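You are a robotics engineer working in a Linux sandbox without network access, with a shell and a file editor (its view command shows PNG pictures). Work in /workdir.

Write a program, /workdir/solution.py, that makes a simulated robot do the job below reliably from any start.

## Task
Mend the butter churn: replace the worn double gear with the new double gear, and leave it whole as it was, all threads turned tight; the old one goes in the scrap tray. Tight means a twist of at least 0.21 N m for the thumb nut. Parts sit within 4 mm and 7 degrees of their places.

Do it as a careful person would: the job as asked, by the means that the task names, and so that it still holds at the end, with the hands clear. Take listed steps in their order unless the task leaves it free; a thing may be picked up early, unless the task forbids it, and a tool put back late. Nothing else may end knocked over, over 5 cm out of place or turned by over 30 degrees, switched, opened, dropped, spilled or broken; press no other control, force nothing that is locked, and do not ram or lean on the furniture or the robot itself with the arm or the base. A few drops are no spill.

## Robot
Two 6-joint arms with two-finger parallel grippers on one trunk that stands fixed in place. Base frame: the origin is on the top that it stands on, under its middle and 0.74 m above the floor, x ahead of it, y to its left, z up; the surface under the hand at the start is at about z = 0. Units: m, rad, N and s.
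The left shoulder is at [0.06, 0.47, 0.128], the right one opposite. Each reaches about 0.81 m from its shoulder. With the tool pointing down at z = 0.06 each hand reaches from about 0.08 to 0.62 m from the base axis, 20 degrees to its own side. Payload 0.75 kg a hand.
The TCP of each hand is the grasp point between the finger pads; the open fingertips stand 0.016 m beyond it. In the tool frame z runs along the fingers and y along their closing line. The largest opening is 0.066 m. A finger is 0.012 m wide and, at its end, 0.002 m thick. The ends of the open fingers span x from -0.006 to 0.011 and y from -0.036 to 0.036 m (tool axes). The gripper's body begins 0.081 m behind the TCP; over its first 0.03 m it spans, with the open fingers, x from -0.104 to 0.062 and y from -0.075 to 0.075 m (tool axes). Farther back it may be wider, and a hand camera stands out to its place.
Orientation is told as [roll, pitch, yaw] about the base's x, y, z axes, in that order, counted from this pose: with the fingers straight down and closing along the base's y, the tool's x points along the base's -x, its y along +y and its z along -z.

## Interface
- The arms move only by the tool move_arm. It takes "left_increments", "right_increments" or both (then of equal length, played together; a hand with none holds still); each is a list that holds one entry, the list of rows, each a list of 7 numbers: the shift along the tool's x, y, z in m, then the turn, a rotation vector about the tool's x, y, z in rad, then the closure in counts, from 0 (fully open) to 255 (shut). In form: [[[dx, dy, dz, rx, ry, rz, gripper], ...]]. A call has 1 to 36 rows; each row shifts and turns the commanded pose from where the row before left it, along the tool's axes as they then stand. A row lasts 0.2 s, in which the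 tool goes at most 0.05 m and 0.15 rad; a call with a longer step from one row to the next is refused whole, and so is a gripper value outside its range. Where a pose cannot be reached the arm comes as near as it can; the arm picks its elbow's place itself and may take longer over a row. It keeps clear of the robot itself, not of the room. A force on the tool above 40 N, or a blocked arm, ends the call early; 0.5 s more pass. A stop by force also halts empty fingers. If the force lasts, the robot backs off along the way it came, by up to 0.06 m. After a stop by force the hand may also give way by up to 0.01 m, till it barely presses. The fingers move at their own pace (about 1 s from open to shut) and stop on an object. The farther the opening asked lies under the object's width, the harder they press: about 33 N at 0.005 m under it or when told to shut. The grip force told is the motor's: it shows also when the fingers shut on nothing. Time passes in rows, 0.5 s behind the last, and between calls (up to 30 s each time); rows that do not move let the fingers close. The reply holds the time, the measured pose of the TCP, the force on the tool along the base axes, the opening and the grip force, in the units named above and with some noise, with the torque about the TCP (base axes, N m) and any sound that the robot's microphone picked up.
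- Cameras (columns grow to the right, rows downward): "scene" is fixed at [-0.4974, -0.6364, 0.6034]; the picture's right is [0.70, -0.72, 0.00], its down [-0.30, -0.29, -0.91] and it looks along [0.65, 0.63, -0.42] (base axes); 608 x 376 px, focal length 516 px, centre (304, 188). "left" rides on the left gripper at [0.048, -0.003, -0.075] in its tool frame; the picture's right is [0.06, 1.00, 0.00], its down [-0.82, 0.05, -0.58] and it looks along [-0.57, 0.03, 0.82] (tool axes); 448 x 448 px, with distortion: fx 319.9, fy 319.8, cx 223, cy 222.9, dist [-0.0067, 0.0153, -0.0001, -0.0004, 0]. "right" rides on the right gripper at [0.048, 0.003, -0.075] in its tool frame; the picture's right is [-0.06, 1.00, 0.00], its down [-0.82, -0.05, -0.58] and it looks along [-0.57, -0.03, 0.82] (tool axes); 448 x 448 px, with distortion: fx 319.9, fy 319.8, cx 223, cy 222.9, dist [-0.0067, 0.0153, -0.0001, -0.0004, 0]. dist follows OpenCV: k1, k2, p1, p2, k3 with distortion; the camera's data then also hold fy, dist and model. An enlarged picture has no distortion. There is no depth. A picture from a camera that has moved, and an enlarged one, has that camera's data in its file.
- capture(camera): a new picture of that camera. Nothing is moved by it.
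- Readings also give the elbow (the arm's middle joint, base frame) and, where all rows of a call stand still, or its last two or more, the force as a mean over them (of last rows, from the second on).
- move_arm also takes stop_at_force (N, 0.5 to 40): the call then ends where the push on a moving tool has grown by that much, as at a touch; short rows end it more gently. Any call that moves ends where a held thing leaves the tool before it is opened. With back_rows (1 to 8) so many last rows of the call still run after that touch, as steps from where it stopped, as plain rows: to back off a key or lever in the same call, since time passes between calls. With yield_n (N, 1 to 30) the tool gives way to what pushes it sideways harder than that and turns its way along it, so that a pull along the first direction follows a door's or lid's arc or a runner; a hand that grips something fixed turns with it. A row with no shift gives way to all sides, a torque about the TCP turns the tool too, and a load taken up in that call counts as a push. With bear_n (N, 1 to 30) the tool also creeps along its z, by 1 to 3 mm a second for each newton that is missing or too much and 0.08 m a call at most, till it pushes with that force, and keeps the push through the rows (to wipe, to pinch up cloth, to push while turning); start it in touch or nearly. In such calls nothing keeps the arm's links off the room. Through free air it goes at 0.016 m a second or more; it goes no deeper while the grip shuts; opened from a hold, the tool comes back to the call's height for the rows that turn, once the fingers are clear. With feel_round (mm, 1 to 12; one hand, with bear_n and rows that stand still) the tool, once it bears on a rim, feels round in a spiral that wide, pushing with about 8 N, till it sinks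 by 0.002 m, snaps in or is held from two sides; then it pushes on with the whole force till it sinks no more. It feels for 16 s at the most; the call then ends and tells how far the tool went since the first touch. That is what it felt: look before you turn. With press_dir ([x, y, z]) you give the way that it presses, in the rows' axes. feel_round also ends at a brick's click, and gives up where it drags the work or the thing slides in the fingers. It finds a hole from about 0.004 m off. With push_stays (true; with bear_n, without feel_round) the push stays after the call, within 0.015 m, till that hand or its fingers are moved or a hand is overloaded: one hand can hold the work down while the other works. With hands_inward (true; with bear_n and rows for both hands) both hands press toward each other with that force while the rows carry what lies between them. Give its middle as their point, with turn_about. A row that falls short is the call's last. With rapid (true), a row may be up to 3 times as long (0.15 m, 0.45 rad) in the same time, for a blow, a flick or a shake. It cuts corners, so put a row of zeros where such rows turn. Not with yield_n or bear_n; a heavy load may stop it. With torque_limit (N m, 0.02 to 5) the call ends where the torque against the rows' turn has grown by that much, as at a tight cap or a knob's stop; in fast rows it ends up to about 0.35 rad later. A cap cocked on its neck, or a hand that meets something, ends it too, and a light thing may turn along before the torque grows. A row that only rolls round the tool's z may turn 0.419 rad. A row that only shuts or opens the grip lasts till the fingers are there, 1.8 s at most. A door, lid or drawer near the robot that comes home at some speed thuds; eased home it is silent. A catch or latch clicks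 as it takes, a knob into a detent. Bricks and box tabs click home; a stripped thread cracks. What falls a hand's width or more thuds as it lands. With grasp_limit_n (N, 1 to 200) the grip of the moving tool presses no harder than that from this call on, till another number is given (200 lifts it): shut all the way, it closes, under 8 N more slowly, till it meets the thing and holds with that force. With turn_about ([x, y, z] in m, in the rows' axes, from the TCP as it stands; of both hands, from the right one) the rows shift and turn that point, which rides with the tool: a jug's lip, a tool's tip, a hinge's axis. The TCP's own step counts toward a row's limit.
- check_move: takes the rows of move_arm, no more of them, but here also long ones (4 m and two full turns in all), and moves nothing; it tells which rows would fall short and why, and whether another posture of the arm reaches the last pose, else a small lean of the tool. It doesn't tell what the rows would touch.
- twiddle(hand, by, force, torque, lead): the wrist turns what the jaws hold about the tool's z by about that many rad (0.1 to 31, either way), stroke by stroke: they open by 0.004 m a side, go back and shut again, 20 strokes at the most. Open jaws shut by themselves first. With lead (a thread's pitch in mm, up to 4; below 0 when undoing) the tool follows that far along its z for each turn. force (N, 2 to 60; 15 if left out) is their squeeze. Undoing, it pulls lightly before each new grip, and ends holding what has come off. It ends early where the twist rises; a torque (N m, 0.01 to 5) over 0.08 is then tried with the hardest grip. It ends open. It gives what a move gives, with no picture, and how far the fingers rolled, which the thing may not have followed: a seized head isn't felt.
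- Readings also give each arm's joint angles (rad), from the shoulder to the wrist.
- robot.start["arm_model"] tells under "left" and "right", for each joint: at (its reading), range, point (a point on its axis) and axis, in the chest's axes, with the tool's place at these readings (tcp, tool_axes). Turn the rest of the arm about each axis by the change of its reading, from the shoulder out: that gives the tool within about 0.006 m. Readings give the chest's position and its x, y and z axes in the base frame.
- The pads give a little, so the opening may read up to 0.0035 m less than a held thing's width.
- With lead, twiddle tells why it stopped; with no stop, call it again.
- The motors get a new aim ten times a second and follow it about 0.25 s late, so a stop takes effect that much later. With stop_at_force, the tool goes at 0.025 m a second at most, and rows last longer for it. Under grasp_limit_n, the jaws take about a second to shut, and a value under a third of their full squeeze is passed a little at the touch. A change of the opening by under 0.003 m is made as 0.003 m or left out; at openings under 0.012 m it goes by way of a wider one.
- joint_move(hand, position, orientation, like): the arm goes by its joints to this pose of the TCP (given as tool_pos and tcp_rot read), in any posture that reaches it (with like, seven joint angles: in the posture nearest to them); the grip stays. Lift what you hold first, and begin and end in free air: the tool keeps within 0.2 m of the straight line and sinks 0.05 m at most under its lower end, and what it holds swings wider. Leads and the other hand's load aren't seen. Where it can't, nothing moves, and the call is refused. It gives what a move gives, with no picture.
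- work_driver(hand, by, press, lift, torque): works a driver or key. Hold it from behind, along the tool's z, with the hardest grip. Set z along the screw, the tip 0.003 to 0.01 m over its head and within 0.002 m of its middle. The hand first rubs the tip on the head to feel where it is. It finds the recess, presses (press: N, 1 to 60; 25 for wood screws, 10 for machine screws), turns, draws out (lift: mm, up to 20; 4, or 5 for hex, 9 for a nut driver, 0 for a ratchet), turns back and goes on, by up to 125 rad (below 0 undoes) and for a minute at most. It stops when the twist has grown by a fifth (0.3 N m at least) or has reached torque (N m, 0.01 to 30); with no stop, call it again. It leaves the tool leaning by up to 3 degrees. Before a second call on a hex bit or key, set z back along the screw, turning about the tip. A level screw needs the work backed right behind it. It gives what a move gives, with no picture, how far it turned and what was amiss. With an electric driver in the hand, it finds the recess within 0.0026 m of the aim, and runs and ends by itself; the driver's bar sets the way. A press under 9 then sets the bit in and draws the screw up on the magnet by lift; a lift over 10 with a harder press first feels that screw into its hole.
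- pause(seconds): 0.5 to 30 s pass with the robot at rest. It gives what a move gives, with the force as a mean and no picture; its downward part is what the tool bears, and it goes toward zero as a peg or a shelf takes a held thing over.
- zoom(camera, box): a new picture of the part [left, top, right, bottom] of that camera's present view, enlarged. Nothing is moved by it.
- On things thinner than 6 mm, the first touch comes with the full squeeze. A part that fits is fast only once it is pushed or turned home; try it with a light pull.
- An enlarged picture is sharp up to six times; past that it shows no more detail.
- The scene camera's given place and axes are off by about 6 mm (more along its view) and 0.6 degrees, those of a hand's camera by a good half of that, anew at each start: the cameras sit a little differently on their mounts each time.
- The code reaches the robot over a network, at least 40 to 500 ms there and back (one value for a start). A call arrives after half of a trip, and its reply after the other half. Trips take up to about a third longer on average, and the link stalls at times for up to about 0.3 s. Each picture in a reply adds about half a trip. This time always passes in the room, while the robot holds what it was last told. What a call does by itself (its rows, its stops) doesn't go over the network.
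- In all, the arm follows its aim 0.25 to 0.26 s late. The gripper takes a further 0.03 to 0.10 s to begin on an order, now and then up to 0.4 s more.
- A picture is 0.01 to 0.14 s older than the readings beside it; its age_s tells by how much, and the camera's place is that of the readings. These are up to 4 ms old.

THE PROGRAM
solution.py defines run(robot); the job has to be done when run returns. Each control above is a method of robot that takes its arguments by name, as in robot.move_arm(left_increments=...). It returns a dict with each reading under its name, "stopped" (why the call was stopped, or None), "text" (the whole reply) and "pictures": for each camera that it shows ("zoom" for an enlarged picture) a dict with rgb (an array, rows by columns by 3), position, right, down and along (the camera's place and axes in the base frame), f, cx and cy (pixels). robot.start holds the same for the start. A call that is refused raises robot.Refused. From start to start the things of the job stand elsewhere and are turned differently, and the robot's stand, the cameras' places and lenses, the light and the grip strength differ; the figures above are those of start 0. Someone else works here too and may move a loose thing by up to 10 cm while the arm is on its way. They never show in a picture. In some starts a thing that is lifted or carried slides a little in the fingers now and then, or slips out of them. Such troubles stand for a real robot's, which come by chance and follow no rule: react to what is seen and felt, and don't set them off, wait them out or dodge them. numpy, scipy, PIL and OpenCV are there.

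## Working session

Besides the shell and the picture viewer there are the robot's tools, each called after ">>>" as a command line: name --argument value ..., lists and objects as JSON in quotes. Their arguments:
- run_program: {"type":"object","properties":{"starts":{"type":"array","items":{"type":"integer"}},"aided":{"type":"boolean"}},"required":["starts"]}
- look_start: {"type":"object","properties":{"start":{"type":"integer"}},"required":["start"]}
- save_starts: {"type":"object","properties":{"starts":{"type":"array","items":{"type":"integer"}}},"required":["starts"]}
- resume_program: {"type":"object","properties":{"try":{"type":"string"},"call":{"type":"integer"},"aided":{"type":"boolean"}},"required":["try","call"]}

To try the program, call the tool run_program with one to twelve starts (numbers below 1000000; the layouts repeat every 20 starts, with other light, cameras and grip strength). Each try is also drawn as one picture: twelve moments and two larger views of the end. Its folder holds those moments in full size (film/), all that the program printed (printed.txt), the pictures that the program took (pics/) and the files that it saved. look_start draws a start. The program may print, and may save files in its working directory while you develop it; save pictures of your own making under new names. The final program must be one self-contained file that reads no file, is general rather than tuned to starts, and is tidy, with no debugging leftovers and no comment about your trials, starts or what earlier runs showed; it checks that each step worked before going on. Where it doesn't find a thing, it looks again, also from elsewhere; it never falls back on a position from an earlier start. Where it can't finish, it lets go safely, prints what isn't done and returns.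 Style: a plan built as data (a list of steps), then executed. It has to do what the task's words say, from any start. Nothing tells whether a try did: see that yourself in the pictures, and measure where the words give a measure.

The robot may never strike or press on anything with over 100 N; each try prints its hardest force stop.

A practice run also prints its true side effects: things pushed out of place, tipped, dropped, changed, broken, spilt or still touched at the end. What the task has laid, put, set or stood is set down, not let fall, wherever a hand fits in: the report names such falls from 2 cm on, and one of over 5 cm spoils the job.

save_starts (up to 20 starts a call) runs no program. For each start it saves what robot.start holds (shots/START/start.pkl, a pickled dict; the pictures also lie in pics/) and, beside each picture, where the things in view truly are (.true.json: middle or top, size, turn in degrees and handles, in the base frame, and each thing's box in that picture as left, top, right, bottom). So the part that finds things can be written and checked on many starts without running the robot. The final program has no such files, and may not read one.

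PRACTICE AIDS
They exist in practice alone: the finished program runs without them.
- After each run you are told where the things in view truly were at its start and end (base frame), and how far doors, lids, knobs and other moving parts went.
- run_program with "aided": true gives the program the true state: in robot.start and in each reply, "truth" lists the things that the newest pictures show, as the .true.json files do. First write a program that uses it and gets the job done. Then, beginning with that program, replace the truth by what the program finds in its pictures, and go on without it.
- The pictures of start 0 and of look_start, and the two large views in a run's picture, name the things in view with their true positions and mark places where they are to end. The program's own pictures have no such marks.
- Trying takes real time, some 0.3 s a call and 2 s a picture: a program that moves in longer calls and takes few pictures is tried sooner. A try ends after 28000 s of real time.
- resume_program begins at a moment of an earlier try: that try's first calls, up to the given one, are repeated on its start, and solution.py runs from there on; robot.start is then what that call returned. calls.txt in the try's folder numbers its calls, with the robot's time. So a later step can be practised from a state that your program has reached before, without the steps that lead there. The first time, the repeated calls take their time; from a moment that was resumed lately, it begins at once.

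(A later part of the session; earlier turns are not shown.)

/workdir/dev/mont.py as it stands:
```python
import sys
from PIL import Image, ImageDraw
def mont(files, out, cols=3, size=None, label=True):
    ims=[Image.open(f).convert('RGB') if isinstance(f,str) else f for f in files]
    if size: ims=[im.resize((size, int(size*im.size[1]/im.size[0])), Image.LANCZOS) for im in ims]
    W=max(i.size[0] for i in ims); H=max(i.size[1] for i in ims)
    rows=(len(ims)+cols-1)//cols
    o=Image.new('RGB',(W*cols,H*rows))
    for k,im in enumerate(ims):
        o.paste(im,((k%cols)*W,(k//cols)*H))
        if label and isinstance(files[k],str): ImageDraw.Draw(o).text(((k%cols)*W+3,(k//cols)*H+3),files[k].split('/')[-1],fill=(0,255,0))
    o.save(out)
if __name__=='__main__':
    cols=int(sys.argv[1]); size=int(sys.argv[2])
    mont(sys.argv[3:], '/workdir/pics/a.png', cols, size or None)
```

```bash
cd /workdir && cat src/d_arms.py; cat dev/dev.py dev/lib.py dev/mk.sh
```

```text
# ---------------------------------------------------------------- arms

FRICTION = np.array([2.2, 6.5, 6.5, 3, 3, 2.5]) * 1e-3   # how far each joint trails its command, rad
MAX_OPENING = 66 * MM


class Chain:
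    """The kinematics of one arm, from the model that the robot gives."""

    def __init__(self, start, side):
        model = start['arm_model'][side]
        chest = pose(start['chest position'], np.array(start['chest axes']).T)
        self.joints = [k for k, axis in enumerate(model['axis']) if np.any(axis)]
        self.rest = np.array(model['at'])[self.joints]
        self.low, self.high = np.array(model['range'])[self.joints].T
        self.points = apply(chest, np.array(model['point'])[self.joints])
        self.axes = unit(np.array(model['axis'])[self.joints] @ chest[:3, :3].T)
        self.tool = chest @ pose(model['tcp'], Rotation.from_matrix(np.array(model['tool_axes']).T).as_matrix())

    def links(self, q):
        """The pose of the tool, and a point and the axis of each joint."""
        T, points, axes = np.eye(4), [], []
        for point, axis, angle in zip(self.points, self.axes, q - self.rest):
            points.append(apply(T, point))
            axes.append(T[:3, :3] @ axis)
            R = spin(axis * angle)
            T = T @ pose(point - R @ point, R)
        return T @ self.tool, np.array(points), np.array(axes)

    def forward(self, q):
        return self.links(q)[0]

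    def solve(self, goal, q):
        """The joint angles near q that reach goal, or None."""
        q = np.array(q, float)
        for _ in range(20):
            T, points, axes = self.links(q)
            miss = gap(goal, T)
            if np.abs(miss).max() < 2e-5:
                return q
            J = np.c_[np.cross(axes, T[:3, 3] - points), axes].T
            step = np.linalg.solve(J.T @ J + 1e-5 * np.eye(6), J.T @ miss)
            q += step * min(1, .5 / np.abs(step).max())
        return None


class Hand:
    """One arm with its gripper and camera.

    q are the joint angles as the motors tell them, aim is where they are commanded to, and sag is the part
    of the difference that friction doesn't explain. bias holds what the pictures show to be wrong with the
    readings: six joint offsets, then a shift and a turn of fingers and camera, which ride together.
    """

    def __init__(self, robot, side):
        self.robot, self.side = robot, side
        self.chain = Chain(robot.start, side)
        self.shoulder = self.chain.points[1]
        self.bias = np.zeros(12)
        self.q = self.chain.rest
        self.note(robot.start)
        self.aim, self.sag = self.q.copy(), np.zeros(6)
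        self.closure = 0
        self.mount = inv(self.T) @ View(robot.start['pictures'][side]).T

    # -- where it is

    def note(self, reply):
        self.reply = reply
        R = Rotation.from_euler('xyz', self.reading('tcp_rot')).as_matrix() @ FINGERS_DOWN
        told = self.reading('joint angles')[self.chain.joints]
        q = self.chain.solve(pose(self.reading('tool_pos'), R), told)
        self.q = told if q is None else q
        self.opening = float(self.reading('gripper_width'))

    def reading(self, name):
        return np.array(self.reply[f'{self.side}_{name}'])

    @property
    def seating(self):
        return pose(self.bias[6:9], spin(self.bias[9:]))

    def forward(self, q):
        return self.chain.forward(q + self.bias[:6]) @ self.seating

    @property
    def T(self):
        return self.forward(self.q)

    def look(self, box=None):
        """A new picture, or an enlarged part of it, that knows the state of the hand it was taken with."""
        if box is None:
            view = View(self.robot.capture(camera=self.side)['pictures'][self.side])
        else:
            view = View(self.robot.zoom(camera=self.side, box=box)['pictures']['zoom'])
        view.hand, view.q, view.opening = self, self.q, self.opening
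        return self.place(view)

    def place(self, view):
        T = self.forward(view.q)
        view.T = T @ self.mount
        view.fingers = [(shape, T @ pose([0, side * view.opening / 2, 0])) for side, shape in FINGERS.items()]
        return view

    def find_mount(self):
        """Learns where the camera sits from the outlines of the fingers in its picture. Tells whether it did."""
        view, T = self.look(), self.T
        fingers = [(shape, inv(T) @ place) for shape, place in view.fingers]
        fits = [match(view, fingers, T, (), (5 * MM, .45 * DEG), (6, 4, 2, 1, .7), FINGER_TIP * UP, T @ pose(d))
                for d in np.mgrid[-1:2, -1:2:2, -1:2:2].reshape(3, -1).T * [5 * MM, 3 * MM, 3 * MM]]
        best = max(fits, key=lambda fit: fit.score)
        if best.score > .75:
            self.mount = inv(best.T) @ view.T
        return best.score > .75

    # -- where it can go

    def solve(self, goal, q):
        q = self.chain.solve(goal @ inv(self.seating), q + self.bias[:6])
        return None if q is None else q - self.bias[:6]

    def posture(self, goal, margin=0.06):
        """The joint readings that put the tool at goal, elbow up, or None where it is out of reach."""
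        chain = self.chain
        there, here = goal[:2, 3] - self.shoulder[:2], chain.tool[:2, 3] - self.shoulder[:2]
        q = chain.rest.copy()
        q[0] += wrapped(bearing(there) - bearing(here)) * np.sign(chain.axes[0, 2])
        q[5] += rotvec(goal[:3, :3] @ chain.forward(q)[:3, :3].T)[2] * np.sign(chain.axes[5, 2])
        q = self.solve(goal, q)
        if q is None:
            return None
        q = wrapped(q)
        return q if np.all((q > chain.low + margin) & (q < chain.high - margin)) else None

    def line(self, goal, q=None):
        """Postures along the straight line from q, or from the present posture, to goal."""
        q = self.q if q is None else q
        T = self.forward(q)
        d = gap(goal, T)
        n = 1 + int(max(length(d[:3]) / 0.02, length(d[3:]) / 0.3))
        path = []
        for k in range(1, n + 1):
            q = self.solve(nudged(T, d * k / n, T[:3, 3]), q)
            if q is None:
                raise Failed(f'the {self.side} hand does not reach')
            path.append(q)
        return path

    # -- moving

    def send(self, rows, **how):
        """Plays rows and tells whether all of them ran."""
        for k in range(0, len(rows), 36):
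            self.note(self.robot.move_arm(**{f'{self.side}_increments': [rows[k:k + 36]]}, **how))
            if self.reply['stopped'] or 'out of reach' in self.reply['text']:
                self.forget_aim()
                return False
        return True

    def forget_aim(self):
        self.aim, self.sag = self.q.copy(), np.zeros(6)

    def follow(self, path, step=0.035, touching=False, **how):
        """Goes through postures, leading each joint by its friction. Tells whether the move ran to its end."""
        rows, start, q = [], self.q, self.q
        lead = self.aim - self.q - self.sag
        command = self.chain.forward(self.aim)
        for goal in path:
            d = gap(self.chain.forward(goal), self.chain.forward(q))
            n = 1 + int(max(length(d[:3]) / step, length(d[3:]) / .125, np.abs(goal - q)[[0, 5]].max() / .2))
            for between in np.linspace(q, goal, n + 1)[1:]:
                lead = np.clip(lead + 6 * (goal - q) / n, -FRICTION, FRICTION)
                following = self.chain.forward(between + self.sag + lead)
                rows += self.rows(inv(command) @ following)
                command = following
            q = goal
        self.aim = q + self.sag + lead
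        done = self.send(rows + [self.still()], **how)
        if done and not touching:
            trail = self.aim - self.q
            slid = (np.abs(lead) >= FRICTION) & (np.abs(self.q - start) > 2e-3)
            self.sag = np.where(slid, trail - lead, np.clip(self.sag, trail - FRICTION, trail + FRICTION))
        return done

    def rows(self, move):
        turn = rotvec(move[:3, :3])
        n = 1 + int(max(length(move[:3, 3]) / .049, length(turn) / .148))
        return [[*map(float, move[:3, 3] @ spin(turn * k / n) / n), *map(float, turn / n), self.closure]
                for k in range(n)]

    def still(self):
        return [0, 0, 0, 0, 0, 0, self.closure]

    def go(self, goal, **how):
        return self.follow(self.line(goal), **how)

    def set_opening(self, opening):
        self.closure = int(np.clip(round(255 * (1 - opening / MAX_OPENING)), 0, 255))

    def grip(self, opening, **how):
        self.set_opening(opening)
        self.send([self.still()], **how)

    def roll(self, angle, rise=0., rate=.41):
        """Rows that turn the tool about its own axis, clockwise from above where the angle is positive."""
        n = 1 + int(abs(angle) / rate)
        self.aim[5] += angle * np.sign(self.chain.axes[5] @ self.chain.tool[:3, 2])
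        self.aim = self.chain.solve(self.chain.forward(self.aim) @ pose(-rise * UP), self.aim)
        return [[0, 0, -rise / n, 0, 0, angle / n, self.closure]] * n


class Calibration:
    """Works out the bias of both hands from sightings of one thing that stands level on the table."""

    SPREAD = np.tile(np.r_[np.array([2.5, 1.5, 1.5, 3.5, 3.5, 2]) * DEG, [.5 * MM] * 3, [.25 * DEG] * 3], 2)
    NOISE = np.diag(np.r_[[.4 * MM] * 3, [.2 * DEG] * 3] ** 2)

    def __init__(self, hands, pivot):
        self.hands, self.pivot = hands, pivot
        self.sightings = []

    def add(self, view, found):
        """Takes in a sighting and returns the pose that it now gives."""
        spread = np.linalg.inv(found.weight + np.eye(6)) + self.NOISE
        seen = inv(view.hand.forward(view.q)) @ found.T
        self.sightings.append((view.hand, view.q, seen, np.linalg.inv(spread)))
        trust = np.ones(len(self.sightings))
        for _ in range(5):
            level = levelled(view.hand.forward(view.q) @ seen)
            rows = [(*self.linearised(*sighting[:3], level), sighting[3]) for sighting in self.sightings]
            bias = np.concatenate([hand.bias for hand in self.hands])
            H = np.diag(np.r_[self.SPREAD ** -2, 1, 1, 1]) + sum(t * A.T @ W @ A for t, (A, _, W) in zip(trust, rows))
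            g = np.r_[bias / self.SPREAD ** 2, 0, 0, 0] + sum(t * A.T @ W @ miss for t, (A, miss, W) in zip(trust, rows))
            change = -np.linalg.solve(H, g)
            trust = np.array([1 / (1 + (miss + A @ change) @ W @ (miss + A @ change) / 12) for A, miss, W in rows])
            for hand, part in zip(self.hands, np.split(change[:24], 2)):
                hand.bias = hand.bias + part
        self.trust = trust
        return view.hand.forward(view.q) @ seen

    def linearised(self, hand, q, seen, level):
        """How far a sighting is off the level pose, and how that changes with the biases and with that pose."""
        tool, points, axes = hand.chain.links(q + hand.bias[:6])
        T = hand.forward(q) @ seen
        centre, frame = apply(T, self.pivot), tool[:3, :3].T
        A = np.zeros((6, 27))
        first = 12 * self.hands.index(hand)
        A[:, first:first + 12] = np.vstack([np.c_[np.cross(axes, centre - points), axes], np.c_[frame, 0 * frame],
                                            np.c_[np.cross(frame, centre - tool[:3, 3]), frame]]).T
        A[[0, 1, 5], [24, 25, 26]] = -1
        return A, gap(T, level, self.pivot)



# ================================================================ DEV
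import pickle, time, os
from PIL import Image
np.set_printoptions(precision=2, suppress=True, linewidth=170)
LOG = []
MOVES = []
def dump(): pickle.dump(LOG, open('log.pkl', 'wb')); pickle.dump(MOVES, open('moves.pkl', 'wb'))
_send = Hand.send
def _logged(self, rows, **how):
    e = dict(side=self.side, q0=self.q.copy(), aim=self.aim.copy(), sag=self.sag.copy(), rows=np.array(rows), how=how, bias=self.bias.copy())
    ok = _send(self, rows, **how)
    e.update(q=self.q.copy(), ok=ok, t=self.reply['clock'], F=self.reading('contact_force'), M=self.reading('moment'), w=self.opening); MOVES.append(e)
    return ok
Hand.send = _logged
def notes(r): return [l for l in r['text'].split('\n') if not l.startswith(('left_', 'right_', 'chest', 'clock', 'truth')) and 'joints allow' not in l]
def truth(r, name): return [x for x in r['truth'] if x['name'] == name]
def mmdeg(d): return np.r_[d[:3] * 1e3, np.degrees(d[3:])]
def draw(view, items, others=(), scale=1):
    im = cv2.resize(view.rgb, None, fx=scale, fy=scale, interpolation=cv2.INTER_CUBIC)
    for k, it in enumerate(items):
        P, _ = view.edges([it], [x for j, x in enumerate(items) if j != k] + list(others), 3.0)
        for u, v in (view.project(P) + .5) * scale - .5:
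            cv2.circle(im, (int(round(u * 16)), int(round(v * 16))), 8, [(0, 255, 0), (0, 255, 255), (255, 0, 255), (0, 0, 255), (255, 255, 0)][k % 5], -1, cv2.LINE_AA, 4)
    return im
def show(h, tag):
    r = h.reply
    print(tag, h.side[0], 't', r['clock'], 'p', h.T[:3, 3] * 1e3, 'F', h.reading('contact_force'), 'M', h.reading('moment'), 'w %.1f' % (h.opening * 1e3), 'gf', h.reading('grip_force'), 'lead', (h.chain.forward(h.aim - h.sag) - h.chain.forward(h.q))[:3, 3] * 1e3, r['stopped'] or '', notes(r) or '')
def run(robot):
    import sys
    out = open('out.txt', 'w'); sys.stdout = out
    try: run2(robot)
    finally:
        dump(); out.close(); sys.stdout = sys.__stdout__
import sys, pickle, glob, json, os, time
_src = ''.join(open(f).read() for f in sorted(glob.glob('/workdir/src/[a-z]_*.py')))
exec(compile(_src + open('/workdir/dev/dev.py').read(), 'all', 'exec'))
sys.path.insert(0, '/workdir/dev')
from mont import mont
def logview(e):
    v = View.__new__(View); v.rgb = e['rgb']; v.size = np.array(v.rgb.shape[1::-1]); v.T = e['T'].copy(); v.focal = e['focal']; v.centre = e['centre']; v.lens = e['lens']
    v.tone = np.sqrt(cv2.GaussianBlur(v.rgb.astype(np.float32), (0, 0), 0.7) + 8)
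    v.fingers = [(FINGERS[s], T) for s, T in zip(FINGERS, e['fingers'])]
    return v
def save(ims, cols, size=None, name='/workdir/pics/a.png'):
    mont([Image.fromarray(i) for i in ims], name, cols, size)
def fileview(f):
    j = json.load(open(f[:-4] + '.json')); j['rgb'] = np.array(Image.open(f).convert('RGB')); v = View(j); v.fingers = []; return v
#!/bin/sh
cd /workdir && cat src/[a-z]_*.py dev/dev.py dev/$1.py > solution.py && python3 -c "import solution; solution.run"
```

```bash
cd /workdir && cat dev/e8.py; cat dev/e10.py; cat runs/017_start8/out.txt | cut -c1-260 | head -40
```

```text
def run2(robot):
    hands = [Hand(robot, s) for s in ('left', 'right')]; h = hands[1]; cal = Calibration(hands)
    v = h.look(); P = h.palm(h.q); items = [(s, inv(P) @ T) for s, T in v.fingers]
    m = max((match(v, items, P, slack=(4 * MM, .45 * DEG), blurs=(6, 4, 2, 1, .7), pivot=[0, 0, .016], start=P @ pose([x, y, 0])) for x in (-.005, 0, .005) for y in (-.003, .003)), key=lambda m: m.score)
    h.mount = inv(m.T) @ v.T; print('fingers', m.score, mmdeg(gap(inv(P) @ m.T, np.eye(4))))
    t = truth(robot.start, 'churn frame')[0]; c = np.array([*t['centre'][:2], 0])
    S = dict(C=pose(c) @ yawed(t['yaw'] * DEG))
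    parts = dict(cap=(CAP, (0, 0, 203), 4, 21.5, 12), crank=(CRANK, (0, 0, 187), 3, 22.8, 28), collar=(COLLAR, (0, 0, 178), 2.5, 30, 38), nut0=(NUT, (-72, 0, 178), 6.5, 29.5, 18), nut1=(NUT, (72, 0, 178), 6.5, 29.5, 18),
                 bridge=(BRIDGE, (0, 0, 142), 26, 36, 56), cgear=(CRANK_GEAR, (0, 0, 154), 18, 16, 20), worn=(DOUBLE_GEAR, (0, PIN, 142), 14, 23, 28))
    seated = {k: pose(np.array(p[1]) * MM) for k, p in parts.items()}
    piv = np.array([0, 0, .16])
    def rec(v, tag, **kw):
        LOG.append(dict(tag=tag, rgb=v.rgb, T=v.T, focal=v.focal, centre=v.centre, lens=v.lens, fingers=[T for _, T in v.fingers], tool=h.T, C=S['C'], seated=dict(seated), **kw))
    def see(tag, rough=0, extra=()):
        v = h.look()
        firm = ('bridge', 'nut0', 'nut1') if rough else ('bridge',)
        rigid = [(PLATE, np.eye(4))] + [(parts[k][0], seated[k]) for k in seated if k in firm]
        occ = [(parts[k][0], S['C'] @ T) for k, T in seated.items() if k not in firm] + v.fingers + list(extra)
        start = S['C']
        if rough: start = search(v, rigid, [raised(S['C'], z) @ yawed(a * DEG) for z in (-.012, 0, .012) for a in (-5, 0, 5)], occ, rough, (15 * MM, 5 * DEG)).T
        m = match(v, rigid + [(BASE, np.eye(4))], start, occ, (4 * MM, 2 * DEG), (3, 2, 1, .7), piv); ch = gap(m.T, S['C'], piv)
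        rel = inv(v.T) @ m.T
        if m.score > .6: cal.add('churn', v, m, piv)
        h.place(v)
        if m.score > .5: S['C'] = v.T @ rel
        rec(v, tag)
        print('  see', tag, 'sc %.2f n %d' % (m.score, m.count), 'change', mmdeg(ch), 'level', mmdeg(gap(S['C'], levelled(S['C']), piv))[2:5], flush=True)
        if m.score < .4: raise Failed('lost')
        return v
    az = np.arctan2(c[1] + .47, c[0] - .06)
    def viewpose(point, d_az, pitch, dist):
        R = spin((az + d_az * DEG) * UP) @ spin([0, -pitch * DEG, 0]) @ FINGERS_DOWN
        ray = unit(R @ h.mount[:3, :3] @ np.array([0, -.25, 1]))
        return pose(point - dist * ray - R @ h.mount[:3, 3], R)
    def zoom(tag, point, size, **kw):
        v = h.look(); u = v.project(point)[0]; r = min(220, max(38, size / 2 * 320 / length(point - v.eye)))
        u = np.clip(u, r, 448 - r)
        rec(v, tag, **kw); rec(h.look([int(u[0] - r), int(u[1] - r), int(u[0] - r) + int(2 * r), int(u[1] - r) + int(2 * r)]), tag + 'z', **kw)
    for k, a in enumerate([(0, 0, .26), (70, 0, .24), (-70, 10, .26), (0, 20, .3)]):
        h.follow([h.posture(viewpose(c + [0, 0, .16], *a))]); see('v%d' % k, 45)
    print('bias', np.degrees(h.bias[:6]), mmdeg(h.bias[6:]))
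    def travel(G):
        T = h.T; top = .28
        a = h.line(raised(T, max(0, top - T[2, 3]))); q = h.posture(raised(G, max(0, top - G[2, 3])))
        if not h.follow(a + [q] + h.line(G, q)): show(h, 'STOP'); raise Failed('stopped')
    def grasp(k, yaw): return pose([0, 0, parts[k][2] * MM + FINGER_TIP], spin(yaw * UP) @ FINGERS_DOWN) @ pose([-FINGER_MIDDLE * (.4 if 'nut' in k else 1), 0, 0])
    spots = dict(cap=(.17, -.33), crank=(.235, -.36), collar=(.2, -.28), nut0=(.0, -.28), nut1=(.06, -.29), bridge=(0.0, -.2), cgear=(.125, -.285), worn=(-.06, -.28))
    for k, yaw in (('cap', 180), ('crank', 90), ('collar', 180), ('nut0', 180), ('nut1', 180), ('bridge', 180), ('cgear', 180), ('worn', 90)):
        shape, seat, tip, width, lift = parts[k]; g = grasp(k, yaw * DEG)
        print('==', k)
        h.set_opening((width + 14) * MM)
        travel(raised(S['C'] @ seated[k] @ g, shape.top - tip * MM + .03)); see(k + ' above')
        zoom(k + ' seated', apply(S['C'] @ seated[k], shape.middle), .06)
        h.settle(raised(S['C'] @ seated[k] @ g, .012), step=.012); see(k + ' near')
        h.settle(S['C'] @ seated[k] @ g, step=.006); see(k + ' at'); print('   miss', mmdeg(gap(h.T, S['C'] @ seated[k] @ g)))
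        if 'nut' in k:
            op = h.closure
            for n in range(7):
                h.send(h.roll(2.9 - h.q[5]))
                d = gap(S['C'] @ seated[k] @ g, h.T)[:3]; h.settle(pose(d) @ h.T, tries=1)
                h.grip(0)
                if n == 0:
                    for j in range(8): h.send(h.roll(-.015)); show(h, '   break')
                h.send(h.roll(-5.7, .0011)); show(h, '   stroke')
                seated[k] = pose([seat[0] * MM, 0, min(.185, seated[k][2, 3] + .00113)])
                if n < 6: h.closure = op; h.grip((width + 14) * MM)
        else: h.grip(0)
        show(h, 'gripped')
        hold = inv(h.T) @ S['C'] @ seated.pop(k)
        h.go(raised(h.T, lift * MM), step=.006, stop_at_force=15); show(h, 'lifted')
        see(k + ' lifted', extra=[(shape, h.T @ hold)])
        zoom(k + ' held', apply(h.T @ hold, shape.middle), .06, held=h.T @ hold)
        zoom(k + ' seat', apply(S['C'], np.array(seat) * MM + [0, 0, .01]), .05, held=h.T @ hold)
        x, y = spots[k]; a2 = np.arctan2(y + .47, x - .06) * .5 + np.pi / 4 + (np.pi / 2 if k == 'bridge' else 0)
        G = pose([x, y, 0], spin(a2 * UP) @ FINGERS_DOWN); G[2, 3] = -(G[:3, :3] @ hold[:3, 3])[2]
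        travel(raised(G, .02)); show(h, 'over spot')
        h.go(raised(G, .008), step=.006); show(h, 'low')
        h.go(raised(G, -.008), step=.002, stop_at_force=4, touching=True); show(h, 'down'); print('   bottom z', (h.T @ hold)[2, 3] * 1e3)
        put = h.T @ hold
        h.grip((width + 14) * MM); h.go(raised(h.T, .02 + shape.top), step=.015)
        zoom(k + ' table', apply(put, shape.middle), .06, put=put)
        print([(x['name'], x['centre'], x['yaw'], x['tilt']) for x in h.reply['truth'] if 'centre' in x and x['centre'][2] < .05], put[:3, 3] * 1e3, 'calls', robot._n)
        dump(); pickle.dump(dict(bias=h.bias, mount=h.mount, C=S['C'], put=put), open('state_%s.pkl' % k, 'wb'))
    h.grip(.066)
    travel(viewpose(c + [0, 0, .16], 0, 0, .2))
    for k, a in enumerate([(0, 0, .17), (80, 10, .17), (-80, 10, .17), (0, 35, .2)]):
        h.follow([h.posture(viewpose(c + [0, 0, .16], *a))]); see('bare%d' % k); zoom('bare', apply(S['C'], [0, -.015, .15]), .07); zoom('barepost', apply(S['C'], [.072, 0, .17]), .06)
    print('bias', np.degrees(h.bias[:6]), mmdeg(h.bias[6:]))
def run2(robot):
    hands = [Hand(robot, s) for s in ('left', 'right')]
    pickle.dump({k: v for k, v in robot.start.items() if k != 'pictures'}, open('start.pkl', 'wb'))
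    for h, s in zip(hands, (-1, 1)):
        for k, az in enumerate((20, 55, 90, 125)):
            G = pose(h.shoulder * [1, 1, 0]) @ yawed(s * az * DEG) @ pose([.2, 0, .36], FINGERS_DOWN)
            ok = h.follow([h.posture(G)])
            if k == 2: print('mount', h.find_mount(), h.mount[:3, 3] * 1e3)
            v = h.look(); LOG.append(dict(tag='survey', side=h.side, rgb=v.rgb, T=v.T, focal=v.focal, centre=v.centre, lens=v.lens, fingers=[T for _, T in v.fingers], q=v.q))
            if not ok: show(h, 'stop')
        for e in LOG:
            if e['side'] == h.side: e['mount'] = h.mount
    h = hands[1]
    if h.robot.start['right_tool_pos'][1] > -.15:
        first = True
        for z in (.03, .2):
            for yaw in (90, 0, -90, 180):
                out = []
                for x in (-.15, -.1, -.05, 0, .05, .1, .15):
                    A = pose([x, -.26, z], spin(yaw * DEG * UP) @ FINGERS_DOWN); q = h.posture(A)
                    if q is None: out.append(None); continue
                    mid = h.q.copy(); rows = []; c = h.chain.forward(h.aim)
                    for qq in np.linspace(h.q, q, 9)[1:]:
                        n = h.chain.forward(qq); m = inv(c) @ n; c = n; rows.append([*map(float, m[:3, 3]), *map(float, rotvec(m[:3, :3])), 0])
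                    for j in range(26):
                        n = pose([0, .01, 0]) @ c; m = inv(c) @ n; c = n; rows.append([*map(float, m[:3, 3]), 0, 0, 0, 0])
                    r = robot.check_move(right_increments=[rows])
                    if first: print({k: v for k, v in r.items() if k not in ('pictures', 'truth')})
                    first = False
                    out.append(r['text'][:150].replace('\n', ' '))
                print(z, yaw); [print('    ', o) for o in out]
mount True [ 44.68  -2.23 -75.6 ]
mount True [ 47.18   3.55 -72.17]
{'stopped': None, 'text': 'every row is in reach', 'every row is in reach': ''}
0.03 90
     every row is in reach
     right hand would fall short: row 31, 32, 33, 34 (row 31: the arm would meet the robot's body; short by 0.011 m and 0.0 rad; no clear posture reaches t
     right hand would fall short: row 22, 23, 24, 25, 26, 27, 28, 29, 30, 31, 32, 33, 34 (row 22: the arm would meet the robot's body; short by 0.011 m and
     right hand would fall short: row 21, 22, 23, 24, 25, 26, 27, 28, 29, 30, 31, 32, 33, 34 (row 21: the arm would meet the robot's body; short by 0.005 m
     right hand would fall short: row 28, 29, 30, 31, 32, 33, 34 (row 28: the arm would meet the robot's body; short by 0.009 m and 0.0 rad; no clear postu
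     every row is in reach
     every row is in reach
0.03 0
     right hand would fall short: row 31, 32, 33, 34 (row 31: the arm would meet the robot's body; short by 0.004 m and 0.0 rad; no clear posture reaches t
     right hand would fall short: row 30, 31, 32, 33, 34 (row 30: the arm would meet the robot's body; short by 0.006 m and 0.0 rad; no clear posture reach
     right hand would fall short: row 26, 27, 28, 29, 30, 31, 32, 33, 34 (row 26: the arm would meet the robot's body; short by 0.012 m and 0.0 rad; no cle
     right hand would fall short: row 24, 25, 26, 27, 28, 29, 30, 31, 32, 33, 34 (row 24: the arm would meet the robot's body; short by 0.004 m and 0.0 rad
     right hand would fall short: row 26, 27, 28, 29, 30, 31, 32, 33, 34 (row 26: the arm would meet the robot's body; short by 0.009 m and 0.0 rad; no cle
     every row is in reach
     every row is in reach
0.03 -90
     every row is in reach
     right hand would fall short: row 31, 32, 33, 34 (row 31: the arm would meet the robot's body; short by 0.005 m and 0.0 rad; no clear posture reaches t
     right hand would fall short: row 28, 29, 30, 31, 32, 33, 34 (row 28: the arm would meet the robot's body; short by 0.011 m and 0.0 rad; no clear postu
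     right hand would fall short: row 26, 27, 28, 29, 30, 31, 32, 33, 34 (row 26: the arm would meet the robot's body; short by 0.004 m and 0.0 rad; no cle
     None
     every row is in reach
     every row is in reach
0.03 180
     every row is in reach
     right hand would fall short: row 34 (row 34: the arm would meet the robot's body; short by 0.005 m and 0.0 rad; no clear posture reaches the last pose
     right hand would fall short: row 26, 27, 28, 29, 30, 31, 32, 33, 34 (row 26: the arm would meet the robot's body; short by 0.011 m and 0.0 rad; no cle
     right hand would fall short: row 24, 25, 26, 27, 28, 29, 30, 31, 32, 33, 34 (row 24: the arm would meet the robot's body; short by 0.004 m and 0.0 rad
     right hand would fall short: row 26, 27, 28, 29, 30, 31, 32, 33, 34 (row 26: the arm would meet the robot's body; short by 0.006 m and 0.0 rad; no cle
     right hand would fall short: row 31, 32, 33, 34 (row 31: the arm would meet the robot's body; short by 0.01 m and 0.0 rad; no clear posture reaches th
     every row is in reach
0.2 90
     right hand would fall short: row 31, 32, 33, 34 (row 31: the arm would meet the robot's body; short by 0.01 m and 0.0 rad; no clear posture reaches th
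     right hand would fall short: row 22, 23, 24, 25, 26, 27, 28, 29, 30, 31, 32, 33, 34 (row 22: the arm would meet the robot's body; short by 0.01 m and 
     right hand would fall short: row 22, 23, 24, 25, 26, 27, 28, 29, 30, 31, 32, 33, 34 (row 22: the arm would meet the robot's body; short by 0.01 m and 
     right hand would fall short: row 30, 31, 32, 33, 34 (row 30: the arm would meet the robot's body; short by 0.006 m and 0.0 rad; no clear posture reach
```

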